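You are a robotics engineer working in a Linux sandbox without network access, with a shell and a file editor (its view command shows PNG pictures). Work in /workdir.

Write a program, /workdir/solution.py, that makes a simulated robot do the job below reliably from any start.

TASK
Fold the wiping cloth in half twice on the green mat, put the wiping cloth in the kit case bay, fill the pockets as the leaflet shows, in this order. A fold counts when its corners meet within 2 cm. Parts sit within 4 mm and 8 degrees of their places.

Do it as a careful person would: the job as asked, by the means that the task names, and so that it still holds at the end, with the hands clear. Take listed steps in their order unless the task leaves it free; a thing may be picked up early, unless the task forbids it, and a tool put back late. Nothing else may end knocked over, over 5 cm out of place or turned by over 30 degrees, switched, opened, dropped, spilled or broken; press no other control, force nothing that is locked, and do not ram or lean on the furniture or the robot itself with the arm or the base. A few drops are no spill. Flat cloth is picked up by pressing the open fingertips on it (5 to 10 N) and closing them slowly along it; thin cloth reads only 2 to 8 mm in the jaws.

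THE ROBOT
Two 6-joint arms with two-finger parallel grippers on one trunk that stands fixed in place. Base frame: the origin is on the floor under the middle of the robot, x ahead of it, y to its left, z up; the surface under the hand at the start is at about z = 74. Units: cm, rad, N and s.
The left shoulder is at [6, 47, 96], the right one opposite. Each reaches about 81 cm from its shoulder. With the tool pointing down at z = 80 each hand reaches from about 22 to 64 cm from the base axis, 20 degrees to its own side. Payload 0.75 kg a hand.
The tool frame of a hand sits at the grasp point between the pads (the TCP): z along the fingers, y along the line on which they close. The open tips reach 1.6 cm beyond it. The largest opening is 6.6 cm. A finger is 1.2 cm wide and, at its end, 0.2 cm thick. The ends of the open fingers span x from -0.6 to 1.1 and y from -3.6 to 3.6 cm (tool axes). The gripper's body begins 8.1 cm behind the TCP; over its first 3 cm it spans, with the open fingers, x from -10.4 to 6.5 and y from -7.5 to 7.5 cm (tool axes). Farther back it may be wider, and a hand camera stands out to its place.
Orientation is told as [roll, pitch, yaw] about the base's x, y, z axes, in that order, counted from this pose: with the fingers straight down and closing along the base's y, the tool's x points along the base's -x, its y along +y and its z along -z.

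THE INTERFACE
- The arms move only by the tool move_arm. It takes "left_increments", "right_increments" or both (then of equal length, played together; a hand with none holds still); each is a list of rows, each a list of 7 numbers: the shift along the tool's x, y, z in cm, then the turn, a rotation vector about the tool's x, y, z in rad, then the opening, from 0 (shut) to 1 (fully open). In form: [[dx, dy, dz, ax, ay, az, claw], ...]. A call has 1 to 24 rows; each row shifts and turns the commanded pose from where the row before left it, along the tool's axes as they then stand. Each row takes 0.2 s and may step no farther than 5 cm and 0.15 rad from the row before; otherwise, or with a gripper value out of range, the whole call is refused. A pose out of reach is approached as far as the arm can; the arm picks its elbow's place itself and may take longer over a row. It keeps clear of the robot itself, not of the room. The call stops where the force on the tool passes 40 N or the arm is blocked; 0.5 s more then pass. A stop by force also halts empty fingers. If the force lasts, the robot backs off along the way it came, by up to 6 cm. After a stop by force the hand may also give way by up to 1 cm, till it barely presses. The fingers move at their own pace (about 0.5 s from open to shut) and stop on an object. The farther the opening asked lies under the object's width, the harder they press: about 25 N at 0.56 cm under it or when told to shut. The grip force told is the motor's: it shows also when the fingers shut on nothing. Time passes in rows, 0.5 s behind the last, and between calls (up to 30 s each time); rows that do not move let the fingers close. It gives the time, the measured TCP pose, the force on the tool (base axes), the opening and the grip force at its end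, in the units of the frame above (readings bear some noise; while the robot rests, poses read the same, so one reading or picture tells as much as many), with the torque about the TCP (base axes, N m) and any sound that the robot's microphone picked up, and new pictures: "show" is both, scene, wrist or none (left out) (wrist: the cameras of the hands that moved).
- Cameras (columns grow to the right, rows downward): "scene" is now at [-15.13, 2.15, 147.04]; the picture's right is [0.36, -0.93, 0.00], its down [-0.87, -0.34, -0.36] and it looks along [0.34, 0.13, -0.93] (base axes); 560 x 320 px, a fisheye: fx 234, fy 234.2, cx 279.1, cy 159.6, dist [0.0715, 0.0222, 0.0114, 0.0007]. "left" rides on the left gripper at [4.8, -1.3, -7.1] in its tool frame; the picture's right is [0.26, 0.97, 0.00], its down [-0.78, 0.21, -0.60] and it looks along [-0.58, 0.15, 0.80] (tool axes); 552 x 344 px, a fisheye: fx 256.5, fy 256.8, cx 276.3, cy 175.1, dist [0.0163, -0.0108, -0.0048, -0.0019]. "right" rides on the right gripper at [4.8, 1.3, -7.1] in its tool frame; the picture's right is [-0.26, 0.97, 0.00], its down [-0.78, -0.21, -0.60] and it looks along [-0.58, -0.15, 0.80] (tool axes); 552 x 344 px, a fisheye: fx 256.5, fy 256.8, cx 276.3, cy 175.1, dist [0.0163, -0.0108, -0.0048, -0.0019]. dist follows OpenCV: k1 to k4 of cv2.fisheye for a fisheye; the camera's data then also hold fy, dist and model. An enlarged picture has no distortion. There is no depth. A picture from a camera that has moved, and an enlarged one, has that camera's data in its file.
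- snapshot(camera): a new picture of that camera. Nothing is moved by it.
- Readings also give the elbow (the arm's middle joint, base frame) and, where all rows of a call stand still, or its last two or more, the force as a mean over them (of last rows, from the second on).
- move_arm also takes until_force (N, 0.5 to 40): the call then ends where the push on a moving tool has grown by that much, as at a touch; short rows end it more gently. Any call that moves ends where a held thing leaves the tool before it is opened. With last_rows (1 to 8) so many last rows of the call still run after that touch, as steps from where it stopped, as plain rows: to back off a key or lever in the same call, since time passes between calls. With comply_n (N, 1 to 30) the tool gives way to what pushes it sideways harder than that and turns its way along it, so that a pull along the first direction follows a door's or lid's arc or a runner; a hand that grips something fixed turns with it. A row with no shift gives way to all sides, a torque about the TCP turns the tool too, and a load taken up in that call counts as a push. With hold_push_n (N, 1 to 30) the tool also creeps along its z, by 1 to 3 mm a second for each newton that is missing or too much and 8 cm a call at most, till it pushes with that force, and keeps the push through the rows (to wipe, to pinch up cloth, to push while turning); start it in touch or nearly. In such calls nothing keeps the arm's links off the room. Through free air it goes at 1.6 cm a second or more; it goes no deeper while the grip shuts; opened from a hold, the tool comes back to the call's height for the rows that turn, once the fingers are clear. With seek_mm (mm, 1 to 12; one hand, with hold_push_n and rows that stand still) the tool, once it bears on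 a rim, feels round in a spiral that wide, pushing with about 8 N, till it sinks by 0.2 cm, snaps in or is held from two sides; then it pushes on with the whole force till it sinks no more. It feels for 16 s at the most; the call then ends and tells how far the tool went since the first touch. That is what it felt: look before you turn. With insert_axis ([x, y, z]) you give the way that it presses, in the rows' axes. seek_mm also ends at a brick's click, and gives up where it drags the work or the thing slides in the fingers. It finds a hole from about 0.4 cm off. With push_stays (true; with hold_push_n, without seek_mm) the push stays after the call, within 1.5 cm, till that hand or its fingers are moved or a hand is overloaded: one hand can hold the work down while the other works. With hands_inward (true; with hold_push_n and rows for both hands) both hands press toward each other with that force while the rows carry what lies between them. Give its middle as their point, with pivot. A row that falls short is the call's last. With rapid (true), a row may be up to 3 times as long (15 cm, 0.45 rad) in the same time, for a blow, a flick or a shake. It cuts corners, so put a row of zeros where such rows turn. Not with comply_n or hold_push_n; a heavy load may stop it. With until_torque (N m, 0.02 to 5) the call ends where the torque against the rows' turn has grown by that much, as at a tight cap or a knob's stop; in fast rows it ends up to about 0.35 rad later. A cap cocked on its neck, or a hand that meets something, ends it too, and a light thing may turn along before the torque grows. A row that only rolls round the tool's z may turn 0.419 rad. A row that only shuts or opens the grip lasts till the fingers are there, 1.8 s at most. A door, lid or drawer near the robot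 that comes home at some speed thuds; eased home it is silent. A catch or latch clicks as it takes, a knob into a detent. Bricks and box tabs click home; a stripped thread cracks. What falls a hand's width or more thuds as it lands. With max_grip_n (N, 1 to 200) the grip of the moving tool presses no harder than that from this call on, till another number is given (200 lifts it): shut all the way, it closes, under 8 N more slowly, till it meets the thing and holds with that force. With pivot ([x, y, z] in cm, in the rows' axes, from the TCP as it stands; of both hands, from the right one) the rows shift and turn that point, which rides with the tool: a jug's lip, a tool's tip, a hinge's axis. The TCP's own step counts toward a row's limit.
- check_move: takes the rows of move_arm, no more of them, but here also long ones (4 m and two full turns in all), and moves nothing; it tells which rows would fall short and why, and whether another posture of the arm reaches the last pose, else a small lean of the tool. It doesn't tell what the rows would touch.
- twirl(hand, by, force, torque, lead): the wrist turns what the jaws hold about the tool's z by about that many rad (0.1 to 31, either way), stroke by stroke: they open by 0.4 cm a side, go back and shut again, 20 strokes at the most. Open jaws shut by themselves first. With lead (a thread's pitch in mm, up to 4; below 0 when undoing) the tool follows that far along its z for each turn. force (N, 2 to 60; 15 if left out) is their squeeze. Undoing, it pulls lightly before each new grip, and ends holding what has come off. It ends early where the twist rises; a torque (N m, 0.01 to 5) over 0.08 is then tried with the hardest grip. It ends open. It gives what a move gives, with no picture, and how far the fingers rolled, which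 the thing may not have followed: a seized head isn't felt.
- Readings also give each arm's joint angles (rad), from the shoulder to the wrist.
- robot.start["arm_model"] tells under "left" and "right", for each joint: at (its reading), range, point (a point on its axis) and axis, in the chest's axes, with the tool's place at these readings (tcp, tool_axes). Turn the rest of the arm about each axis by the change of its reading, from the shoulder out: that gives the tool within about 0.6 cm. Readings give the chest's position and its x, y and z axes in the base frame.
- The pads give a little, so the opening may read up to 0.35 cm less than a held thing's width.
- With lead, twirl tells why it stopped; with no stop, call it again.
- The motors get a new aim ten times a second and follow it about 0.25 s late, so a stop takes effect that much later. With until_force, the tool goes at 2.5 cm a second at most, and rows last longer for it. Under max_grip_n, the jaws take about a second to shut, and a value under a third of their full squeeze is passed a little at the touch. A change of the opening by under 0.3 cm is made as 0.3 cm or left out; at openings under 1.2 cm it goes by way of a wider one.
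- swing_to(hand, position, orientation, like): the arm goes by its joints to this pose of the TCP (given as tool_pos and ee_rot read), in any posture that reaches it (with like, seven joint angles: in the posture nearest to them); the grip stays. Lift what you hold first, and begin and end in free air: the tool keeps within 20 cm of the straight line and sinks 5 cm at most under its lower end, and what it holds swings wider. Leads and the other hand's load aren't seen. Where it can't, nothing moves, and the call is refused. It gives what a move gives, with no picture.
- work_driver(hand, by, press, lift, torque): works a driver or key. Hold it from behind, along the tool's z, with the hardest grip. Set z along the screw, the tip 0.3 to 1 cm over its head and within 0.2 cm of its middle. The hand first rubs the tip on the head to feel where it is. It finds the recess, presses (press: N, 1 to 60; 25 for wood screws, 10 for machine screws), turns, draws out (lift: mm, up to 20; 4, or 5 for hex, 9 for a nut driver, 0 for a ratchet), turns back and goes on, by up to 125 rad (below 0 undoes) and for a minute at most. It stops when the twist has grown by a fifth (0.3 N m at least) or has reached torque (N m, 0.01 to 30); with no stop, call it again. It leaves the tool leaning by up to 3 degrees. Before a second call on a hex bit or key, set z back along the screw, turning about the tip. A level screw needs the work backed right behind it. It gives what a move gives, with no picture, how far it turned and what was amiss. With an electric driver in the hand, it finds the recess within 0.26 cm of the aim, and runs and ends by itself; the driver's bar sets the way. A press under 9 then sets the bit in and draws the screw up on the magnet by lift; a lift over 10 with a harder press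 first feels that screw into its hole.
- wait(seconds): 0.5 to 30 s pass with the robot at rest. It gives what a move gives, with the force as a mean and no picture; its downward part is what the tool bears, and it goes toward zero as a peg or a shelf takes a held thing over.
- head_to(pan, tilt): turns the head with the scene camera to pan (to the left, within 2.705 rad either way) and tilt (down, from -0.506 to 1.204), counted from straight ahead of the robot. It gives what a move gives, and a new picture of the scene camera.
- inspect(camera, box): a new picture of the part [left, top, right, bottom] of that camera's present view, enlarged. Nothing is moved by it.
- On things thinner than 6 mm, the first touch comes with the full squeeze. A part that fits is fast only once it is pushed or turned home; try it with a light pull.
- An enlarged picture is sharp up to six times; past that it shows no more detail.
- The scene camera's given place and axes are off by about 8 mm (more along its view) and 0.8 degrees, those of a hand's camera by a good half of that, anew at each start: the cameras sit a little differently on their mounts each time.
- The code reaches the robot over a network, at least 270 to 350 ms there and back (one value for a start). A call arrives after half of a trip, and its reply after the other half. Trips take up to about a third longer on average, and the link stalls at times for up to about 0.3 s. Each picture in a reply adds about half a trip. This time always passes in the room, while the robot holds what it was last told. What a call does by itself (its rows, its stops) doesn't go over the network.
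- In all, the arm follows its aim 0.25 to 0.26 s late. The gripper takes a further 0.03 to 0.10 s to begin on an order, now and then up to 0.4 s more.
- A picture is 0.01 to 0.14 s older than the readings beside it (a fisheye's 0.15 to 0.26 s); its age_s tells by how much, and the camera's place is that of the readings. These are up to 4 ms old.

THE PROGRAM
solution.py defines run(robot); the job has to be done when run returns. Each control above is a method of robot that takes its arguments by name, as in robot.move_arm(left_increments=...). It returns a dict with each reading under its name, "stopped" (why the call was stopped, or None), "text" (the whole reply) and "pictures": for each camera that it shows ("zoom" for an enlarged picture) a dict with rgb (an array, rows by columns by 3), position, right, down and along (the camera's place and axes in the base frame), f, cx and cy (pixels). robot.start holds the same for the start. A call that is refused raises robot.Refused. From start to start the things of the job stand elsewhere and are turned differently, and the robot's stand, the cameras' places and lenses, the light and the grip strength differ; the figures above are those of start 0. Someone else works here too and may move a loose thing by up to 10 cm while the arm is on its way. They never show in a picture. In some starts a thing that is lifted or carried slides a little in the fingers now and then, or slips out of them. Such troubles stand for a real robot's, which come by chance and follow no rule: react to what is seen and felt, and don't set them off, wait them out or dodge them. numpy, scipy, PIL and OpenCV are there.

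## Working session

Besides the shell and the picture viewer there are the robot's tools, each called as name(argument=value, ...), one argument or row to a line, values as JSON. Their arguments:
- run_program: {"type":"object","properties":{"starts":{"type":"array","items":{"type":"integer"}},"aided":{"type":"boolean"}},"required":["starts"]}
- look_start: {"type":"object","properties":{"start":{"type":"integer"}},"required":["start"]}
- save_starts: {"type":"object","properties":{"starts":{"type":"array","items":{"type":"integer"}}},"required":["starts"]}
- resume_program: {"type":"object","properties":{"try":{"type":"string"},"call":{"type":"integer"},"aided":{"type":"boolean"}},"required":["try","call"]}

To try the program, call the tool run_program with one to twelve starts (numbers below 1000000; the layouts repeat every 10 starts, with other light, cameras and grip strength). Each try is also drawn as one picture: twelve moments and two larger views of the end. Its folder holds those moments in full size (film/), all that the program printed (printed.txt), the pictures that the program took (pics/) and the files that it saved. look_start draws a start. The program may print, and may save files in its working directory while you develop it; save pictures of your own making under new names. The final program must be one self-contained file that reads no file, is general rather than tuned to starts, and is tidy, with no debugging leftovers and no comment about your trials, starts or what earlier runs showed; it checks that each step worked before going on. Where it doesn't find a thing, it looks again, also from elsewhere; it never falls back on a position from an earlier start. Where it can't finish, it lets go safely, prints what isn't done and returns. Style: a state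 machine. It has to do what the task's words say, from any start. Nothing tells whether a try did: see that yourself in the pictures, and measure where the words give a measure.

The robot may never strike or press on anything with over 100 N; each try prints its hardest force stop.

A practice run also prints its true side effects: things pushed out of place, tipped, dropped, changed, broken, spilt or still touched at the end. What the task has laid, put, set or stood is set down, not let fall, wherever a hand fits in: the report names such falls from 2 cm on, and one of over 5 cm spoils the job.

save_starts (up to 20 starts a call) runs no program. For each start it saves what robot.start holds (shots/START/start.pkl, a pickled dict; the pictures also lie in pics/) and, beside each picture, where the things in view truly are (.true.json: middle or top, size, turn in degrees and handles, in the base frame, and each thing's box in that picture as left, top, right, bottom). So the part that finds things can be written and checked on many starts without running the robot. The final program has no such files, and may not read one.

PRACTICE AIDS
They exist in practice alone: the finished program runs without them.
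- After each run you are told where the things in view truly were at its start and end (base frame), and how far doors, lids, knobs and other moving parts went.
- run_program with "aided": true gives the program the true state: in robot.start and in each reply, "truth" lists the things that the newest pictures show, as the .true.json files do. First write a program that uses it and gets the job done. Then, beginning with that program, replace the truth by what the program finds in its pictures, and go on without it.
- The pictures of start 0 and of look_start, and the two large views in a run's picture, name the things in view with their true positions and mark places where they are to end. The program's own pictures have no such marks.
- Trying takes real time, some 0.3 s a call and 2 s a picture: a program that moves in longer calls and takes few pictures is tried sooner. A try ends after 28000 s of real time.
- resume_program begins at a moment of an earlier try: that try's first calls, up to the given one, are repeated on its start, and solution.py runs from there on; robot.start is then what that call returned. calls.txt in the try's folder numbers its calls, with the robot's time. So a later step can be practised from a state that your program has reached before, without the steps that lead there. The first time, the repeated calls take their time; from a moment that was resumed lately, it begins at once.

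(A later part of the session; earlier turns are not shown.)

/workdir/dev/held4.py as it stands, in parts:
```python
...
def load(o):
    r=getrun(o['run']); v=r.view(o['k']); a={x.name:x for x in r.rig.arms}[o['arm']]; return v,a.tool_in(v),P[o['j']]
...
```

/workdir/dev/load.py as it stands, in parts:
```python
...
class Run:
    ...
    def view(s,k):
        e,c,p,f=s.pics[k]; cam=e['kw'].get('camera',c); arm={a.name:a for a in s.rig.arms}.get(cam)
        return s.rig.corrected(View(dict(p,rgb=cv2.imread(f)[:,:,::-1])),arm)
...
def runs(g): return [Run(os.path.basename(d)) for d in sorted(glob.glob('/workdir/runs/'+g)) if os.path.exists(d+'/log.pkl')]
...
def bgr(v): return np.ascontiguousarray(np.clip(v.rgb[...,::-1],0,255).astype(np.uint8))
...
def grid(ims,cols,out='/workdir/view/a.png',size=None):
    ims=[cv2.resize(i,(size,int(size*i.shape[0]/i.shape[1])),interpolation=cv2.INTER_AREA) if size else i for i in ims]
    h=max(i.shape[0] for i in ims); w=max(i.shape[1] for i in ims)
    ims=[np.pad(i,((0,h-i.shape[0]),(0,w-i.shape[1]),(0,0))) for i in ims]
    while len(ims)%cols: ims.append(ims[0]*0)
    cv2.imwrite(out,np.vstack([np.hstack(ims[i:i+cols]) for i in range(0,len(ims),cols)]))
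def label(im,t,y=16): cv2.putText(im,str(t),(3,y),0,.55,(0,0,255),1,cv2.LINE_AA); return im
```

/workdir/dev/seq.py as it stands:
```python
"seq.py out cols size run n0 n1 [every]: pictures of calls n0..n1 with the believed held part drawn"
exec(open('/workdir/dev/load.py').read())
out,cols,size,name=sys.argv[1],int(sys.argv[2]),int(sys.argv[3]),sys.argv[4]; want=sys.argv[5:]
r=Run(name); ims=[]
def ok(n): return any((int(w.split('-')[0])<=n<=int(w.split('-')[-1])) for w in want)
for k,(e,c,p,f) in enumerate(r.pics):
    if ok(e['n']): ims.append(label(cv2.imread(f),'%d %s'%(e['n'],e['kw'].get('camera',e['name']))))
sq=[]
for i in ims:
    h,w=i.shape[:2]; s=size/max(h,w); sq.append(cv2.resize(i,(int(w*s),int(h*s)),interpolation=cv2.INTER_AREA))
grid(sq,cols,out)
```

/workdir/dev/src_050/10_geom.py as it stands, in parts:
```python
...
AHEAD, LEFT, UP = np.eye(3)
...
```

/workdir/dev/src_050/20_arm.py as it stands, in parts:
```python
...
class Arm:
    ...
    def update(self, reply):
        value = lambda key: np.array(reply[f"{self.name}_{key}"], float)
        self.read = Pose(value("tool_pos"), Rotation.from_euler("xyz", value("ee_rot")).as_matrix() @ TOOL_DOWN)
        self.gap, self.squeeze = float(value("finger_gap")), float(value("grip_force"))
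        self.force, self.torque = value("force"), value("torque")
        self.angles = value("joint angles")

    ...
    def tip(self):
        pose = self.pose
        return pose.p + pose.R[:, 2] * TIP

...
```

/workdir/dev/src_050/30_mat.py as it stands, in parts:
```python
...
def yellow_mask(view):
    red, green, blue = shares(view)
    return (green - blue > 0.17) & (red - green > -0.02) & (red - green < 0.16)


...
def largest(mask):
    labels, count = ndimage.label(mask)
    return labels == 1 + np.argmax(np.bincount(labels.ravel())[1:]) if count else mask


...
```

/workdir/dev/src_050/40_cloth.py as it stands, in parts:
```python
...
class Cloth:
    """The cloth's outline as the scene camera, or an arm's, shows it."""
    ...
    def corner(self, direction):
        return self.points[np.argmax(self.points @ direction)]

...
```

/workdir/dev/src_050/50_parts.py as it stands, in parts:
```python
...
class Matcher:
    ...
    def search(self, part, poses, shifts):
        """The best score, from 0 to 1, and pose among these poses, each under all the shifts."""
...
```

```bash
cd /workdir; python3 dev/seq.py view/b.png 4 440 050_start1010 281 288 293 294 316-324; python3 - <<'E'
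exec(open('/workdir/dev/load.py').read())
for r in runs('050*'):
    L=open(r.d+'log.txt').read()
    a=r.rig.right
    for m in re.finditer(r'## (\d+) held(\d)\n   held.*\n   in .* (\S+)\n',L):
        n,j=int(m[1]),int(m[2])
        if j!=1 and r.d[-5:-1]!='1010': continue
        E=[e for e in r.log[n:n+4] if 'right_tool_pos' in e['r']]; P=[]
        for e in E[:3]: a.update(e['r']); P.append(a.pose)
        R=P[0].R
        print(r.d[-5:-1],j,m[3],'lean %.2f'%np.arccos(-R[2,2]),'back1',((P[1].p-P[0].p)@R).round(2),'back2',((P[2].p-P[0].p)@R).round(2),'gap',E[0]['r']['right_finger_gap'],[l for e in E for l in e['r']['text'].split('\n') if 'heard' in l])
E
```

```text
1000 1 -2.31 lean 0.02 back1 [ 0.95  0.81 -4.45] back2 [  1.18   0.66 -12.01] gap 3.53 []
1001 1 -2.36 lean 0.14 back1 [ 0.62  0.94 -3.13] back2 [  0.22  -0.04 -12.54] gap 3.63 []
1002 1 -1.96 lean 0.48 back1 [-0.02  0.05  0.  ] back2 [0.05 0.83 0.37] gap 2.26 []
1003 1 -2.07 lean 0.02 back1 [ 0.08  0.65 -3.74] back2 [ -0.23   0.1  -12.31] gap 3.56 []
1004 1 -2.37 lean 0.01 back1 [ 0.09  0.64 -4.78] back2 [  0.14   0.39 -11.46] gap 3.64 []
1005 1 -2.36 lean 0.15 back1 [ 1.17  0.14 -3.97] back2 [  0.71   0.02 -12.16] gap 3.65 []
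1006 1 -2.28 lean 0.14 back1 [ 0.42  0.69 -4.46] back2 [  0.42  -0.09 -12.78] gap 3.62 []
1008 1 -2.37 lean 0.12 back1 [-0.03 -0.03  0.01] back2 [ 0.01 -0.06  0.06] gap 2.25 []
1009 1 -2.27 lean 0.35 back1 [ 0.89  0.63 -4.18] back2 [  0.76  -0.16 -13.23] gap 3.64 []
1010 0 -2.27 lean 0.02 back1 [ 0.71 -0.04 -4.78] back2 [  0.2    0.14 -11.88] gap 5.17 []
1010 1 -2.25 lean 0.02 back1 [ 0.42  0.47 -4.72] back2 [  0.23   0.07 -12.15] gap 3.64 ['heard: thud, thud, thud']
1010 2 -2.34 lean 0.01 back1 [ 0.55  0.49 -5.15] back2 [  0.23   0.08 -12.74] gap 4.65 []
1010 3 -2.43 lean 0.03 back1 [ 0.83  0.44 -4.02] back2 [  0.35   0.27 -12.37] gap 3.91 []
1010 4 -2.6 lean 0.01 back1 [ 0.14 -0.61 -6.28] back2 [ -0.16  -0.51 -13.5 ] gap 5.59 []
1010 5 -2.28 lean 0.02 back1 [ 0.09 -0.03 -0.02] back2 [ 0.09 -0.01 -0.02] gap 1.85 []
1010 6 -2.43 lean 0.02 back1 [0.07 0.03 0.02] back2 [0.04 0.01 0.02] gap 2.74 []
1010 7 -2.27 lean 0.01 back1 [ 0.75 -0.5  -4.99] back2 [  0.14  -0.06 -14.  ] gap 4.65 []
1014 1 -2.46 lean 0.00 back1 [ 0.06  0.53 -5.11] back2 [  0.04   0.2  -11.5 ] gap 3.64 []
```

View /workdir/view/b.png

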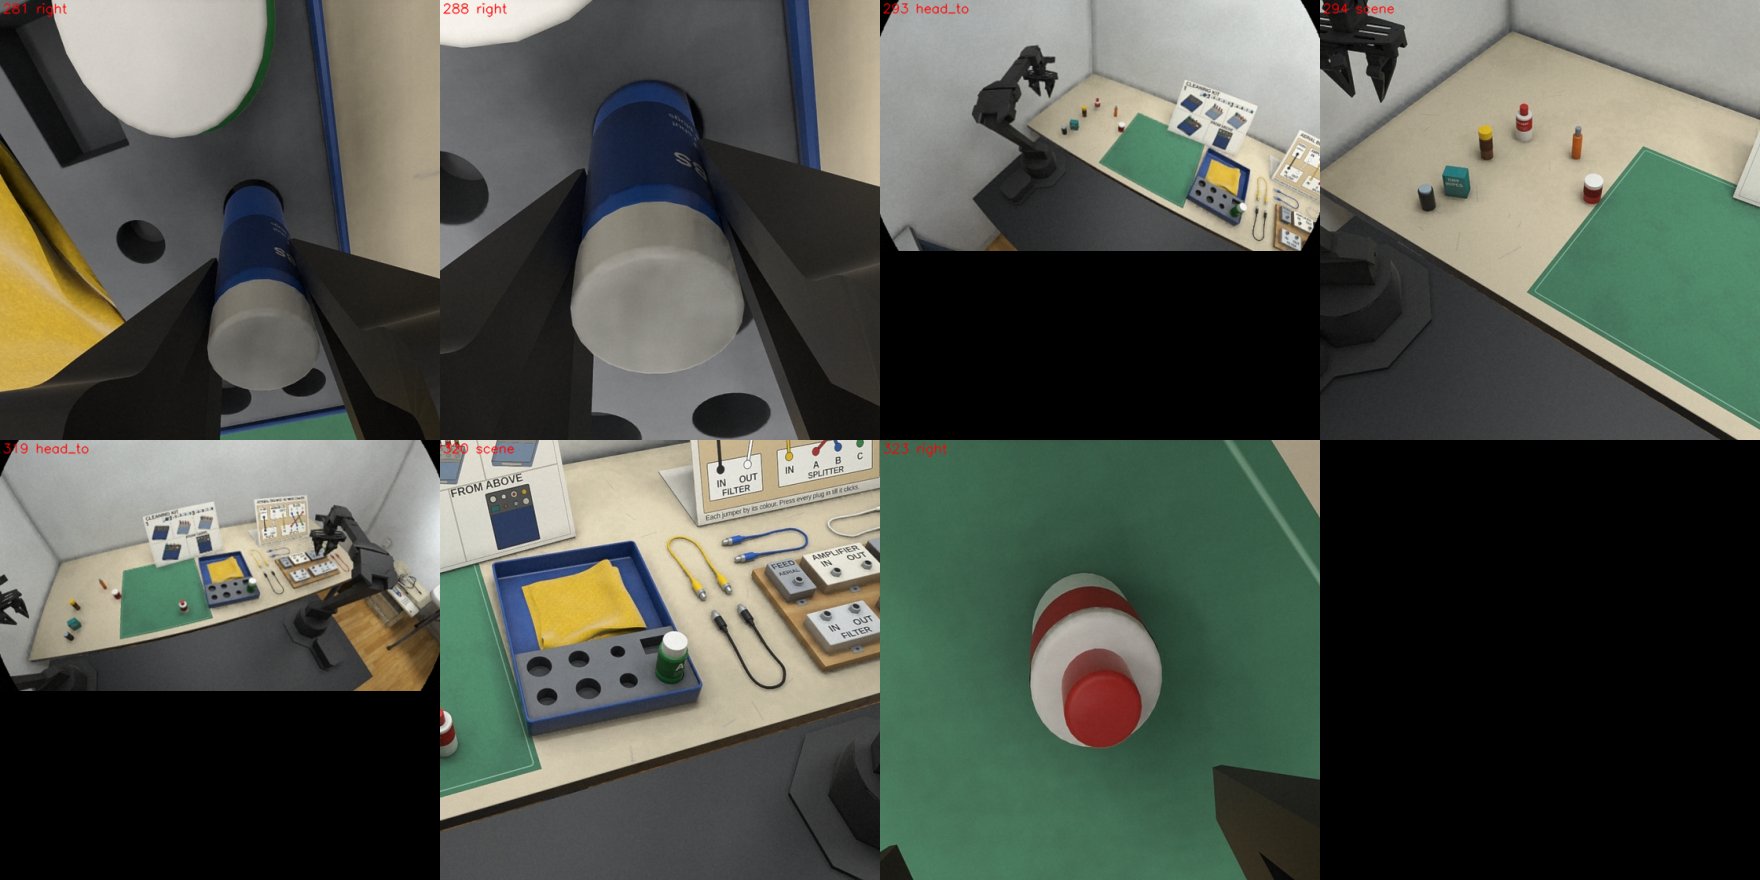

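```bash
cd /workdir; cat > dev/corner.py <<'E'
exec(open('/workdir/dev/load.py').read())
ims=[]
tags=sys.argv[2].split(','); 
for r in [Run(sys.argv[1]+'_start'+n) for n in sys.argv[3:]]:
    for tag in tags:
        T=[int(m[0]) for m in re.findall(r'## (\d+) (\S+)',open(r.d+'log.txt').read()) if m[1]==tag]
        k=[k for k,p in enumerate(r.pics) if p[0]['n']==T[0]][0]; v=r.view(k); im=bgr(v)
        ys,xs=np.nonzero(largest(yellow_mask(v))); c=((xs.min()+xs.max())/2,(ys.min()+ys.max())/2); s=int(max(np.ptp(xs),np.ptp(ys))*1.12)
        ims.append(label(cv2.resize(cv2.getRectSubPix(im,(s,s),c),(310,310),interpolation=cv2.INTER_CUBIC),r.d[-5:-1]+' '+tag))
grid(ims,6)
E
python3 dev/corner.py 050 fold2,twisted,bay 1010 1000 1014 1004 1005 1002 1001 1006; grep -E 'holds|late ' runs/050_start10{10,14,05,00,04,02,01,06}/log.txt | grep -E 'holds' | cut -c1-120; grep -hE 'MISS2|MISST' runs/050_start10{10,14,05,00,04,02,01,06}/log.txt | sed 's/.*seen//' | paste - -
```

```text
runs/050_start1010/log.txt:holds (np.float64(1.9000000000000015), np.float64(4.085))
runs/050_start1014/log.txt:holds (np.float64(2.650000000000002), np.float64(3.9499999999999993))
runs/050_start1005/log.txt:holds (np.float64(2.900000000000002), np.float64(3.7249999999999996))
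runs/050_start1000/log.txt:holds (np.float64(2.2500000000000018), np.float64(4.085))
runs/050_start1004/log.txt:holds (np.float64(3.0000000000000027), np.float64(3.454999999999999))
runs/050_start1002/log.txt:holds (np.float64(3.850000000000003), np.float64(3.454999999999999))
runs/050_start1001/log.txt:holds (np.float64(3.450000000000003), np.float64(2.96))
runs/050_start1006/log.txt:holds (np.float64(3.600000000000003), np.float64(3.6799999999999997))
 [48.16 11.62] 17.2 17.2 0.85 yaw -0.12	 [47.73 13.03] 18.4 16.8 0.81 yaw -0.07
 [49.73  1.76] 17.1 16.3 0.86 yaw -0.25	 [40.81  4.95] 17.3 16.6 0.85 yaw 0.10
 [49.85  2.28] 16.4 16.1 0.85 yaw -0.22	 [44.28  4.23] 17.1 16.4 0.81 yaw -0.09
 [48.71  7.5 ] 17.5 16.8 0.81 yaw -0.25	 [47.6  12.69] 17.5 17.3 0.78 yaw -0.05
 [49.63  1.21] 17.7 16.2 0.80 yaw -0.34	 [41.22  5.08] 17.4 16.0 0.83 yaw 0.00
 [50.29  1.06] 16.4 16.3 0.84 yaw -0.18	 [44.63  5.16] 16.9 16.5 0.82 yaw -0.05
 [49.27  1.69] 16.6 16.6 0.80 yaw -0.08	 [47.19  4.44] 17.2 16.4 0.83 yaw -0.41
 [50.07  1.35] 16.8 16.8 0.82 yaw -0.22	 [39.89  4.94] 17.6 16.3 0.84 yaw -0.06
```

View /workdir/view/a.png

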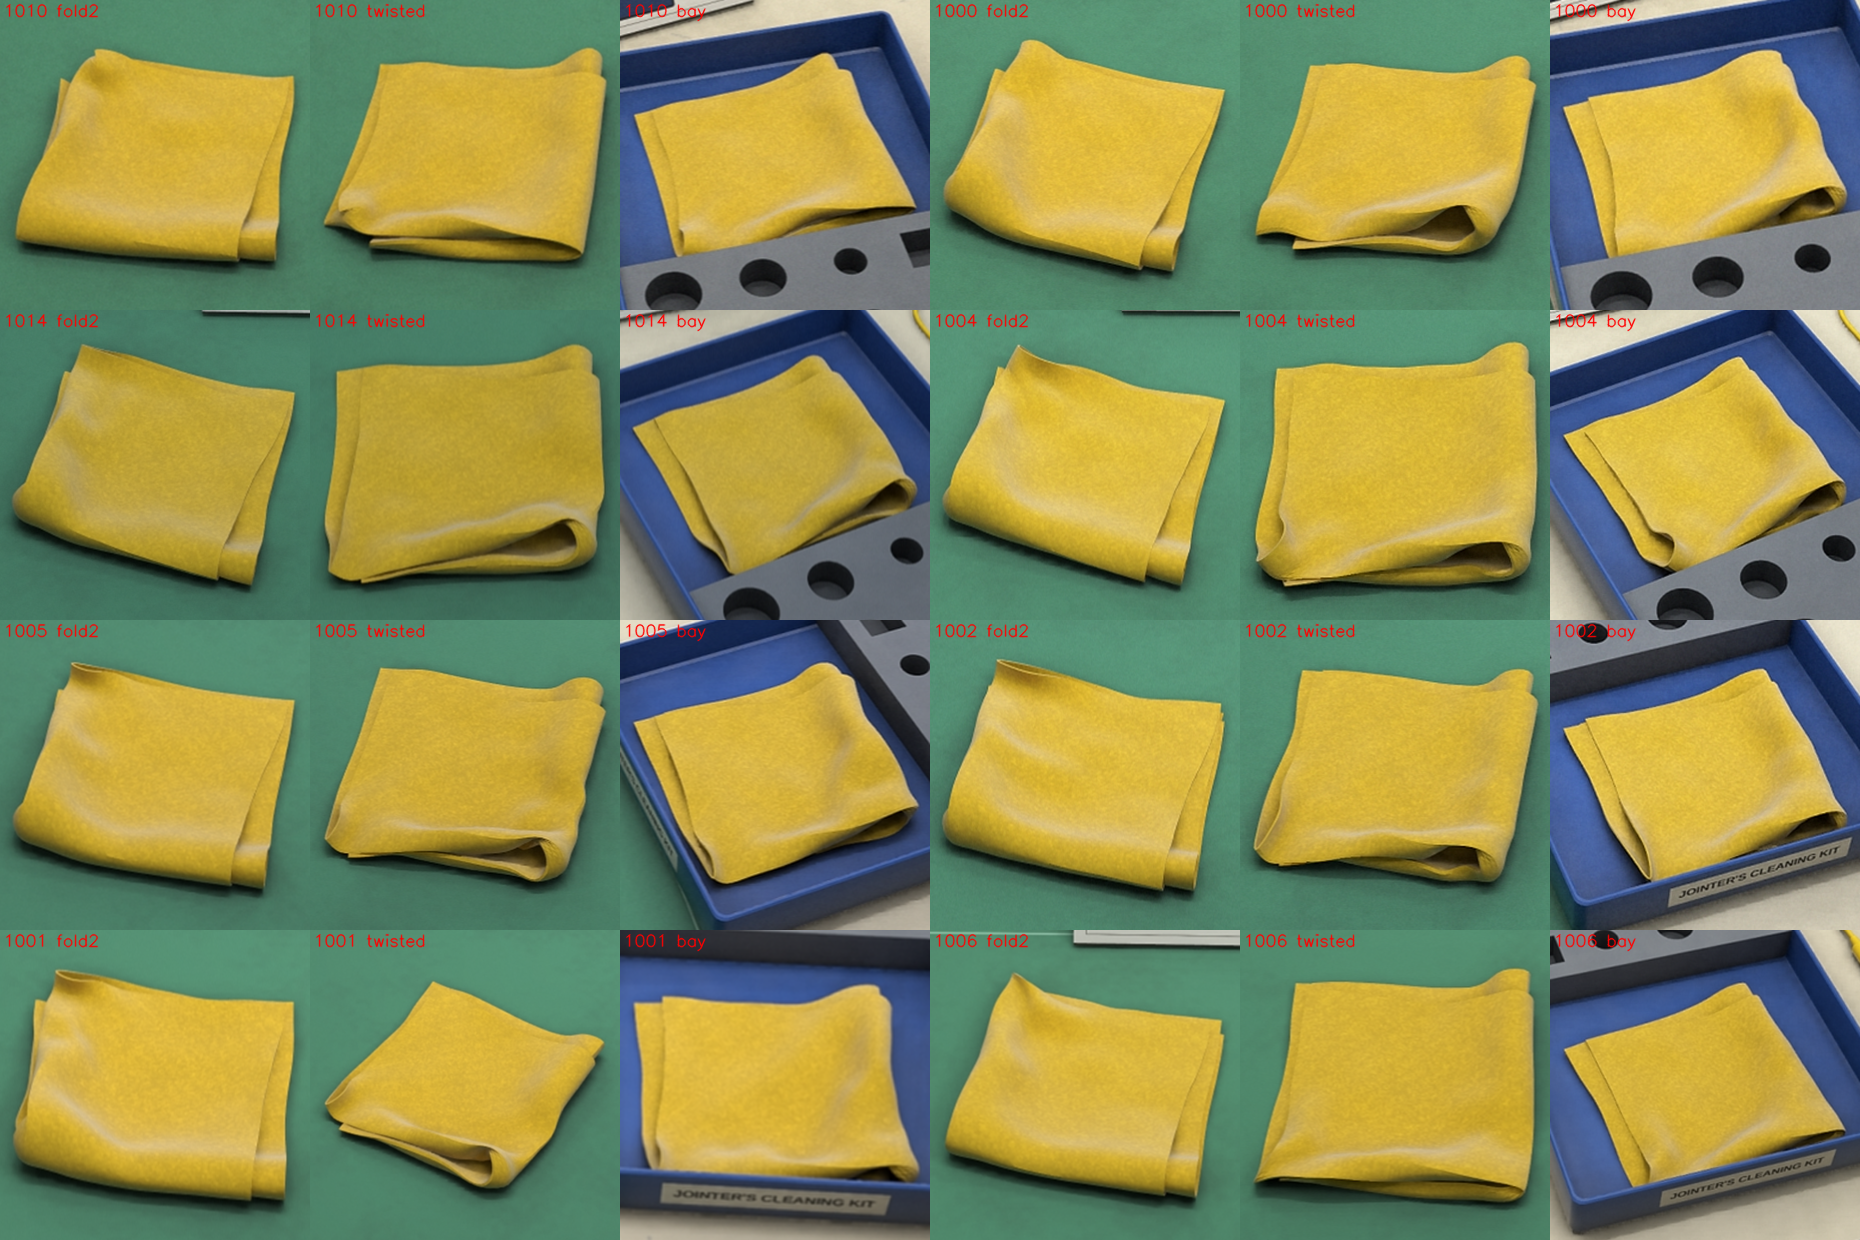

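```bash
cd /workdir; cat > /tmp/e.py <<'E'
exec(open('/workdir/dev/load.py').read())
import ast
OFF={1010:1.35,1014:1.15,1005:1.3,1000:-.05,1001:-.35,1002:-.05,1003:-.4,1004:-.1,1006:-.4,1008:-.45,1009:-.2}
for r in runs('049*')+runs('050*'):
    L=open(r.d+'log.txt').read(); no=int(r.d.split('start')[1][:-1])
    if '## ' not in L or 'laid2' not in L: continue
    h=[float(x) for x in re.findall(r'float64\((.*?)\)',re.search(r'holds (.*)',L)[1])]
    late=[[float(x) for x in m.split()] for m in re.findall(r'late \[.*?\] aimed \[(.*?)\]',L)]
    tg=[[float(x) for x in m.split()] for m in re.findall(r'late \[(.*?)\] aimed',L)]
    a=r.rig.right; n=int(re.search(r'## (\d+) laid2',L)[1]); 
    e=[e for e in r.log[:n] if 'right_tool_pos' in e['r']][-1]; a.update(e['r']); l=r.rig.left; l.update(e['r'])
    m=re.search(r'MISS2.*off \[(.*?)\] seen \[(.*?)\] (\S+) (\S+) \S+ yaw (\S+)',L)
    s='%d h %.1f %.1f tg %s aimed %s tipz %.1f gap %.2f L-R %s seen %s x %s yaw %s'%(no,*h,np.array(tg)[:3,0],np.array(late)[2:].ravel(),a.tip[2],a.gap,(l.tip-a.tip)[:2].round(1),m[3],m[4],m[5])
    if no<1000:
        F=re.search(r'FLAP laid2 \[(.*?)\] \[(.*?)\]',L); s+=' c1 [%s] off %s'%(F[1],m[1].split()[:2])
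    else: s+=' tip-tg %s OFF %s'%((a.tip[:2]-tg[-1]).round(1),OFF.get(no))
    print(s)
E
python3 /tmp/e.py | cut -c1-230
```

```text
360 h 3.3 3.1 tg [0.04 0.09 0.1 ] aimed [-0.19  0.35 -0.01  0.02] tipz 76.0 gap 0.24 L-R [-0.4 10. ] seen 16.9 x 16.7 yaw -0.18 c1 [ 3.07 -0.56 -2.11] off ['0.1', '-0.5']
371 h 2.2 3.6 tg [-1.09 -1.19  0.81] aimed [-2.03  0.46 -0.75  0.42] tipz 75.9 gap 0.23 L-R [-1.3  9.3] seen 18.4 x 16.4 yaw -0.43 c1 [ 0.79  0.2  -3.48] off ['-0.3', '0.1']
382 h 3.6 3.2 tg [-0.55 -0.25 -0.55] aimed [ 0.42  0.16  0.18 -0.19] tipz 75.8 gap 0.22 L-R [0.1 9.5] seen 16.8 x 16.7 yaw -0.22 c1 [ 3.57 -0.8  -3.27] off ['-0.3', '-0.6']
393 h 3.8 2.9 tg [-0.02 -0.32 -0.63] aimed [ 0.04 -0.18  0.29 -0.05] tipz 76.0 gap 0.26 L-R [ 0.2 10.1] seen 17.8 x 16.0 yaw -0.26 c1 [ 3.35 -0.06 -1.54] off ['-0.5', '0.1']
404 h 2.2 3.6 tg [0.45 0.31 0.46] aimed [-0.01  0.05  0.03  0.01] tipz 75.9 gap 0.25 L-R [-0.7  9.5] seen 17.4 x 16.6 yaw -0.30 c1 [ 1.27  0.06 -3.09] off ['0.5', '-0.6']
426 h 3.8 3.0 tg [0.34 0.19 0.29] aimed [-0.07 -0.11  0.29 -0.22] tipz 75.8 gap 0.24 L-R [ 0.2 10.4] seen 17.2 x 16.7 yaw -0.18 c1 [ 2.9  -0.94 -1.55] off ['0.', '-0.3']
437 h 3.9 3.2 tg [0.22 0.07 0.12] aimed [ 0.11  0.09  0.06 -0.07] tipz 75.9 gap 0.23 L-R [ 0.3 10.3] seen 16.8 x 16.8 yaw -0.18 c1 [ 2.89 -1.06 -2.24] off ['-0.2', '-0.5']
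448 h 3.7 3.5 tg [ 0.03 -0.18 -0.39] aimed [ 0.24 -0.06  0.31 -0.09] tipz 76.0 gap 0.24 L-R [-0.  9.] seen 17.2 x 16.6 yaw -0.14 c1 [ 2.76 -0.85 -2.52] off ['-0.5', '-0.8']
459 h 3.6 3.3 tg [1.02 0.82 1.08] aimed [-0.23  0.24 -0.06  0.21] tipz 76.0 gap 0.24 L-R [-0.7 10. ] seen 16.8 x 16.4 yaw -0.07 c1 [ 2.55 -0.83 -1.99] off ['0.4', '-0.5']
464 h 2.7 3.7 tg [0.64 0.48 0.43] aimed [ 0.05  0.17  0.36 -0.42] tipz 76.1 gap 0.23 L-R [-0.4  9.2] seen 17.2 x 16.3 yaw -0.35 c1 [ 1.53  0.05 -3.4 ] off ['-0.', '-0.2']
476 h 4.4 2.7 tg [ 0.37  0.22 -0.04] aimed [0.14 0.2  0.07 0.14] tipz 76.1 gap 0.25 L-R [0.6 9.8] seen 32.6 x 16.9 yaw -0.03 c1 [ 2.77 -0.4  -1.47] off ['-31.4', '1.']
1000 h 2.3 4.1 tg [53.47 53.63 53.47] aimed [0.39 0.19] tipz 76.3 gap 0.21 L-R [-1.   9.8] seen 17.5 x 16.8 yaw -0.25 tip-tg [-1.8  4. ] OFF -0.05
1001 h 3.5 3.0 tg [55.39 55.68 55.54] aimed [0.34 0.1 ] tipz 76.0 gap 0.23 L-R [-0.2 10.4] seen 16.6 x 16.6 yaw -0.08 tip-tg [-3.5  2.8] OFF -0.35
1002 h 3.9 3.5 tg [56.15 56.45 56.15] aimed [0.32 0.22] tipz 75.8 gap 0.24 L-R [ 0.2 10. ] seen 16.4 x 16.3 yaw -0.18 tip-tg [-3.7  3.3] OFF -0.05
1003 h 3.4 3.6 tg [56.21 56.51 56.06] aimed [0.62 0.27] tipz 75.9 gap 0.23 L-R [0.  9.8] seen 16.9 x 16.3 yaw -0.29 tip-tg [-3.5  3.5] OFF -0.4
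1004 h 3.0 3.5 tg [55.77 55.62 55.47] aimed [0.15 0.15] tipz 76.0 gap 0.24 L-R [-0.4  9.7] seen 17.7 x 16.2 yaw -0.34 tip-tg [-2.9  3.6] OFF -0.1
1005 h 2.9 3.7 tg [55.32 55.47 55.47] aimed [0.23 0.02] tipz 75.9 gap 0.22 L-R [-0.6  9.7] seen 16.4 x 16.1 yaw -0.22 tip-tg [-2.6  3.7] OFF 1.3
1006 h 3.6 3.7 tg [55.89 56.04 56.19] aimed [-0.01  0.19] tipz 76.0 gap 0.23 L-R [0.1 9.6] seen 16.8 x 16.8 yaw -0.22 tip-tg [-3.8  3.6] OFF -0.4
1008 h 3.0 3.8 tg [55.74 55.59 55.74] aimed [-0.27  0.01] tipz 76.0 gap 0.22 L-R [-0.9  9.9] seen 16.6 x 16.6 yaw -0.17 tip-tg [-2.8  3.8] OFF -0.45
1009 h 3.4 3.4 tg [55.36 55.06 54.91] aimed [0.26 0.2 ] tipz 76.1 gap 0.26 L-R [-0.1  9.8] seen 16.7 x 16.1 yaw -0.25 tip-tg [-3.1  3.6] OFF -0.2
1010 h 1.9 4.1 tg [53.85 53.56 53.55] aimed [0.01 0.23] tipz 77.1 gap 0.21 L-R [-0.7  9.6] seen 17.2 x 17.2 yaw -0.12 tip-tg [-1.6  4.2] OFF 1.35
1014 h 2.7 3.9 tg [55.59 55.59 55.74] aimed [-0.04  0.18] tipz 75.8 gap 0.22 L-R [-0.7  9.4] seen 17.1 x 16.3 yaw -0.25 tip-tg [-2.4  3.9] OFF 1.15
```

```bash
cd /workdir; cat dev/pic.py; python3 dev/pic.py view/a.png 6 310 '050_start10[01][0245]' late-0 laid2 under3 shut3 lift3 in3; ls -d runs/050_start10[01][0245]
```

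```text
"pic.py out cols size RUNGLOB tag...: montage of the zooms logged under these tags"
import sys,glob,re
exec(open('/workdir/dev/load.py').read()); sys.path.insert(0,'/workdir/dev'); from mont import mont
F=[]
for g in sys.argv[4].split(','):
  for d in sorted(glob.glob('/workdir/runs/'+g)):
    r=Run(os.path.basename(d)); T={m[1]:int(m[0]) for m in re.findall(r'## (\d+) (\w+)',open(d+'/log.txt').read())}
    for t in sys.argv[5:]:
        t,_,o=t.partition('@'); ks=[k for k,p in enumerate(r.pics) if p[0]['n']==T.get(t)]
        if ks: F.append(r.pics[ks[0]+int(o or 0)][3])
mont(F,sys.argv[1],int(sys.argv[2]),int(sys.argv[3]))
runs/050_start1000
runs/050_start1002
runs/050_start1004
runs/050_start1005
runs/050_start1010
runs/050_start1014
```

View /workdir/view/a.png

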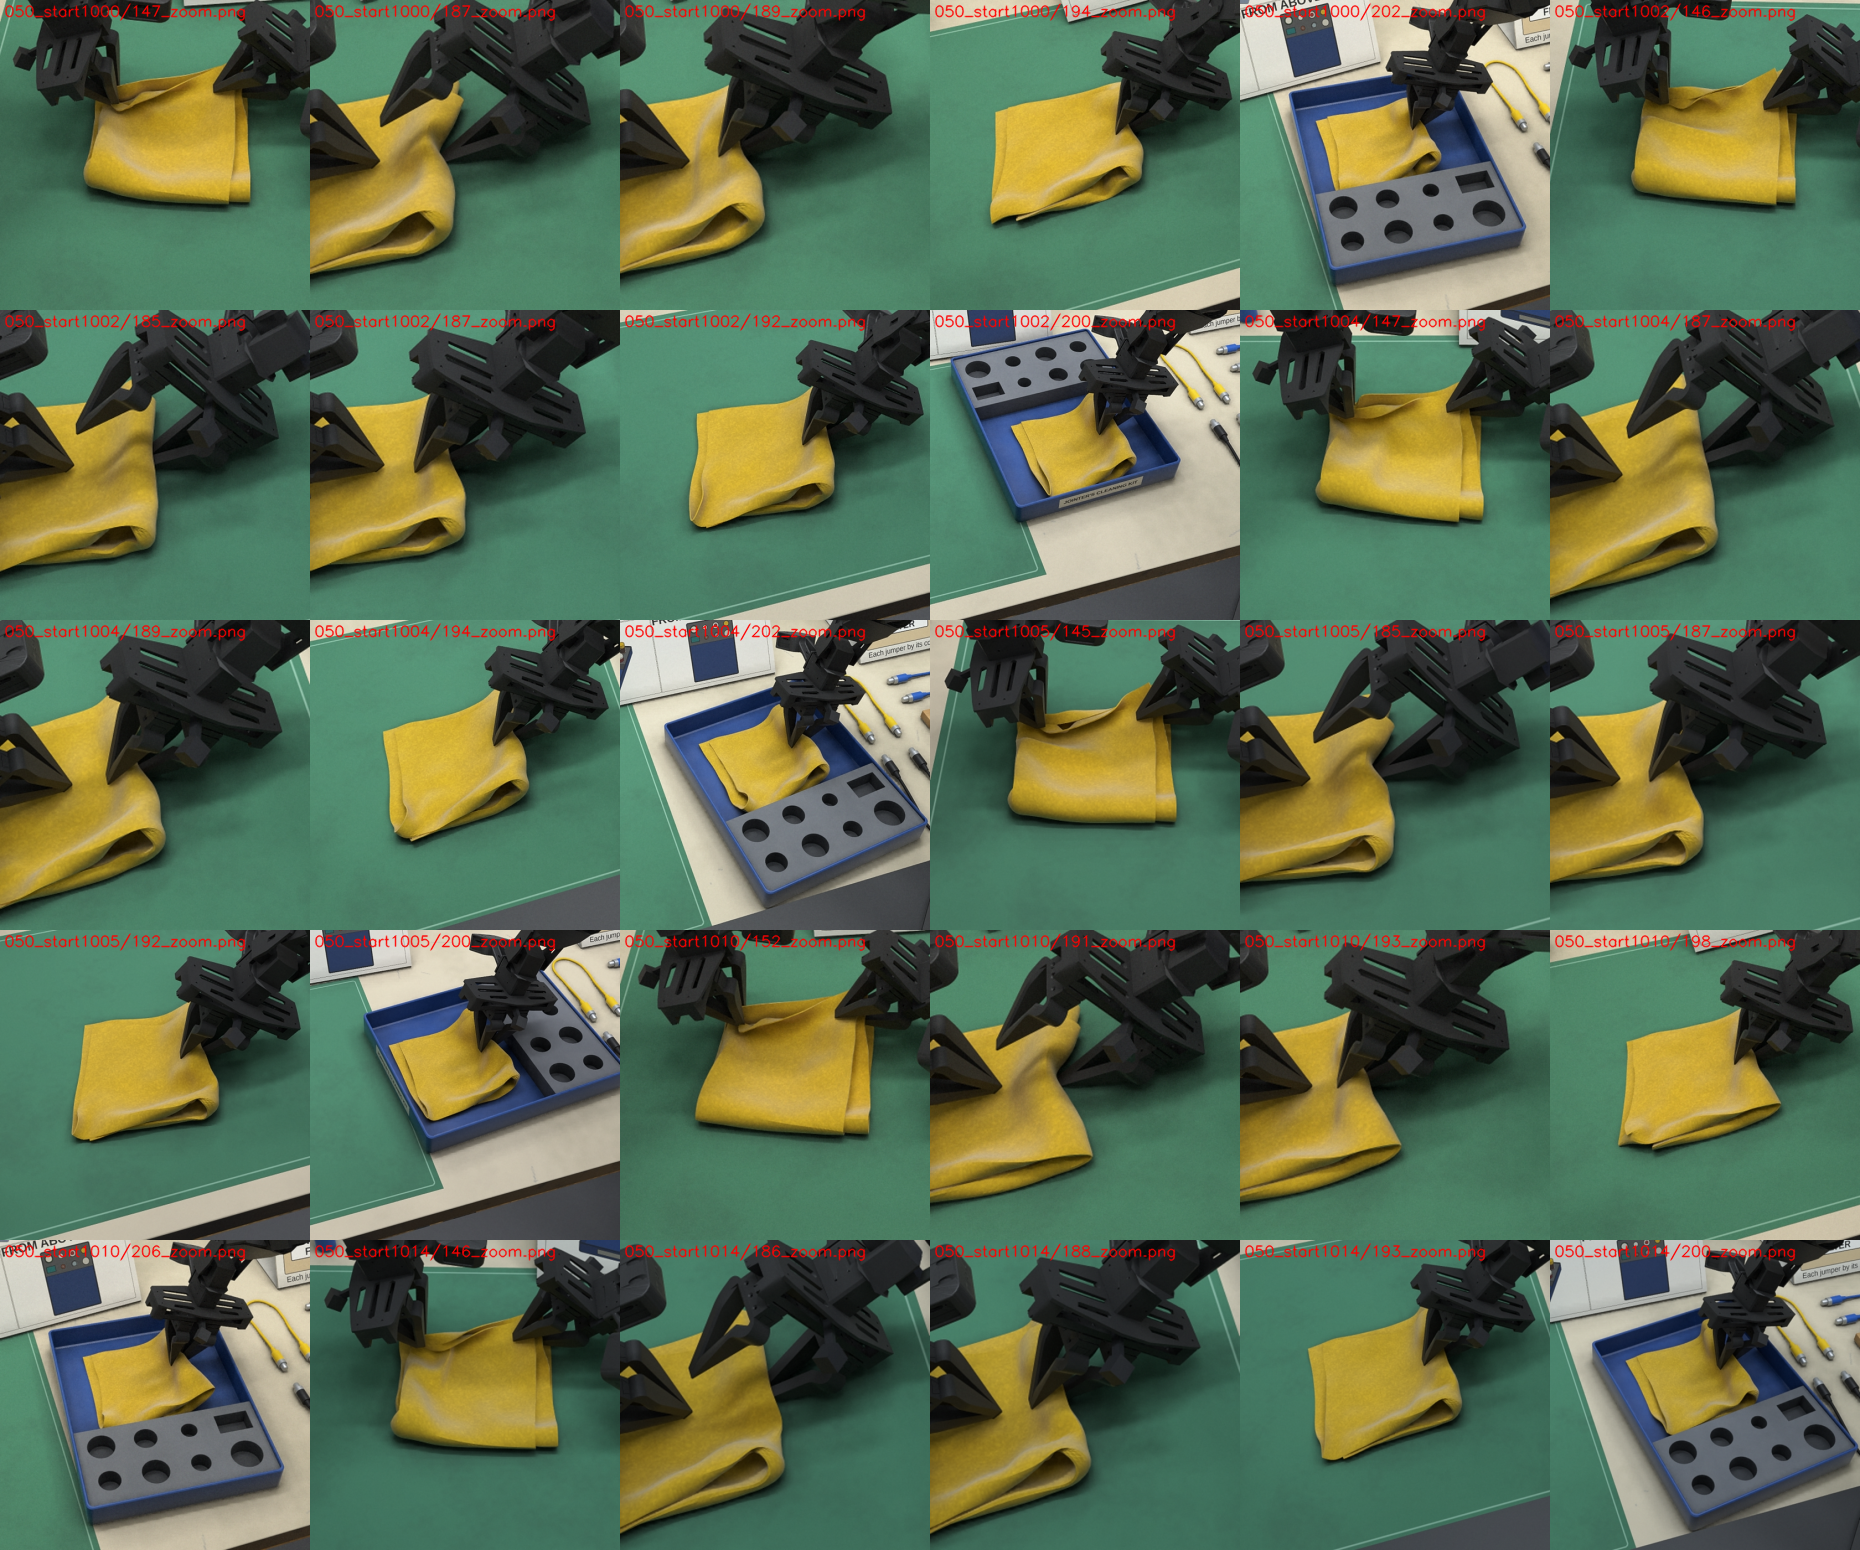

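```bash
cd /workdir; cat > /tmp/f.py <<'E'
exec(open('/workdir/dev/load.py').read())
import ast
OFF={1010:1.35,1014:1.15,1005:1.3,1000:-.05,1001:-.35,1002:-.05,1003:-.4,1004:-.1,1006:-.4,1008:-.45,1009:-.2}
def pts(r,k,c,h,span=24,w=None):
    class R: zoom=staticmethod(lambda *a:r.view(k))
    return Cloth(R,c,span,h,w)
ims=[]
for r in runs('049*')+runs('050*'):
    L=open(r.d+'log.txt').read(); no=int(r.d.split('start')[1][:-1])
    if 'laid2' not in L or no==476: continue
    N=lambda t:int(re.search(r'## (\d+) '+t,L)[1]); K=lambda n:[k for k,p in enumerate(r.pics) if p[0]['n']==n][0]
    m=re.search(r'MISS2.*seen \[(.*?)\]',L); c=np.r_[[float(x) for x in m[1].split()],0]
    a=r.rig.right; e=[e for e in r.log[:N('laid2')] if 'right_tool_pos' in e['r']][-1]; a.update(e['r'])
    h=[float(x) for x in re.findall(r'float64\((.*?)\)',re.search(r'holds (.*)',L)[1])]
    A=pts(r,K(N('aim')),c+[9,-2,0],.2,14,22).corner(AHEAD-LEFT); B=pts(r,K(N('fold2')),c,.6).corner(AHEAD-LEFT)
    s='%4d A %s B-A %s tip+h-A %s B-tip-h %s'%(no,A[:2].round(1),(B-A)[:2].round(1),(a.tip+[h[0],-h[1],0]-A)[:2].round(1),(B-a.tip-[h[0],-h[1],0])[:2].round(1))
    if no<1000:
        T=lambda t:np.array(ast.literal_eval(re.search(r'## \d+ '+t+r' (\[\[.*?\]\])',L)[1])); C=T('fold2'); C0=T('aim')
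        s+=' true c2-c0 %s base moved %s off %.1f'%((C[2]-C[0])[:2].round(1),(C[0]-C0[0])[:2].round(1),(C[[1,2]].mean(0)-C[[0,3]].mean(0))[0])
    else: s+=' OFF %s'%OFF.get(no)
    print(s)
    if no in(1010,1014,1005,1004):
        k=K(N('laid2')); ks=[j for j in range(k-7,k) if r.pics[j][0]['kw'].get('camera')=='right']
        ims+=[label(cv2.resize(bgr(r.view(j)),(300,300)),no) for j in ks[-3:]]+[cv2.resize(bgr(r.view(j)),(300,300)) for j in (K(N('held'))-1,k,K(N('fold2')))]
grid(ims,6)
E
python3 /tmp/f.py
```

```text
 360 A [52.6  4.9] B-A [ 0.7 -6.5] tip+h-A [ 0.6 -1.7] B-tip-h [ 0.1 -4.8] true c2-c0 [ 0.1 -1. ] base moved [ 0.6 -5.6] off 0.1
 371 A [54.4 -1.5] B-A [ 1.3 -5.6] tip+h-A [ 2.3 -0.3] B-tip-h [-1.  -5.3] true c2-c0 [-0.7 -0.7] base moved [ 0.2 -7. ] off -0.3
 382 A [54.9 -4.4] B-A [ 0.4 -3.4] tip+h-A [0.4 0.6] B-tip-h [-0. -4.] true c2-c0 [-0.1  0.9] base moved [ 0.  -4.1] off -0.3
 393 A [56.7 -3. ] B-A [-0.8 -5.5] tip+h-A [ 0.9 -0.5] B-tip-h [-1.7 -4.9] true c2-c0 [-0.6 -0.3] base moved [-0.3 -5.1] off -0.5
 404 A [54.8 -1.7] B-A [-0.6 -5.3] tip+h-A [ 0.6 -0.8] B-tip-h [-1.3 -4.5] true c2-c0 [ 0.3 -1.1] base moved [-0.9 -4.4] off 0.5
 426 A [56.5 -1.9] B-A [-0.3 -5.9] tip+h-A [ 0.4 -1. ] B-tip-h [-0.7 -4.9] true c2-c0 [ 0.  -0.7] base moved [-0.6 -5.4] off 0.0
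 437 A [54.3  1.3] B-A [-0.6 -5.9] tip+h-A [ 0.6 -0.8] B-tip-h [-1.2 -5.1] true c2-c0 [-0.3 -0.9] base moved [-0.5 -5. ] off -0.2
 448 A [54.6 -4.7] B-A [ 1.  -3.8] tip+h-A [1.2 0.8] B-tip-h [-0.2 -4.6] true c2-c0 [-0.3  0.6] base moved [ 0.1 -4.8] off -0.5
 459 A [55.4 -2.3] B-A [ 0.7 -5.6] tip+h-A [ 0.8 -0.9] B-tip-h [-0.1 -4.7] true c2-c0 [ 0.4 -0.9] base moved [ 0.2 -4.8] off 0.4
 464 A [55.  -2.5] B-A [-0.8 -4.9] tip+h-A [ 0.3 -0.2] B-tip-h [-1.1 -4.6] true c2-c0 [-0.1 -0.4] base moved [-1.  -4.8] off -0.0
1000 A [52.7  3.7] B-A [ 0.7 -5.9] tip+h-A [ 1.2 -0.9] B-tip-h [-0.5 -5. ] OFF -0.05
1001 A [55.  -1.7] B-A [ 0.1 -5.2] tip+h-A [ 0.5 -0.9] B-tip-h [-0.4 -4.2] OFF -0.35
1002 A [55.7 -2.9] B-A [ 0.4 -4.3] tip+h-A [ 0.6 -0.4] B-tip-h [-0.2 -3.8] OFF -0.05
1003 A [55.6 -1.6] B-A [-1.4 -6.1] tip+h-A [ 0.4 -0.7] B-tip-h [-1.8 -5.4] OFF -0.4
1004 A [55.5 -2.6] B-A [-1.1 -5.6] tip+h-A [ 0.  -0.7] B-tip-h [-1.1 -4.9] OFF -0.1
1005 A [54.9 -1.7] B-A [ 0.9 -4.7] tip+h-A [ 0.9 -0.8] B-tip-h [-0.1 -3.9] OFF 1.3
1006 A [55.5 -2.3] B-A [-0.3 -5. ] tip+h-A [ 0.4 -0.8] B-tip-h [-0.8 -4.2] OFF -0.4
1008 A [55.  -2.8] B-A [ 0.4 -5.2] tip+h-A [ 0.9 -0.9] B-tip-h [-0.5 -4.2] OFF -0.45
1009 A [54.6 -1.8] B-A [-0.5 -5. ] tip+h-A [ 0.5 -0.1] B-tip-h [-1.  -4.9] OFF -0.2
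1010 A [53.2  4.6] B-A [ 1.2 -1.4] tip+h-A [ 0.7 -1.2] B-tip-h [ 0.4 -0.2] OFF 1.35
1014 A [54.7 -1.9] B-A [ 0.4 -5.5] tip+h-A [ 1.3 -0.9] B-tip-h [-0.9 -4.6] OFF 1.15
```

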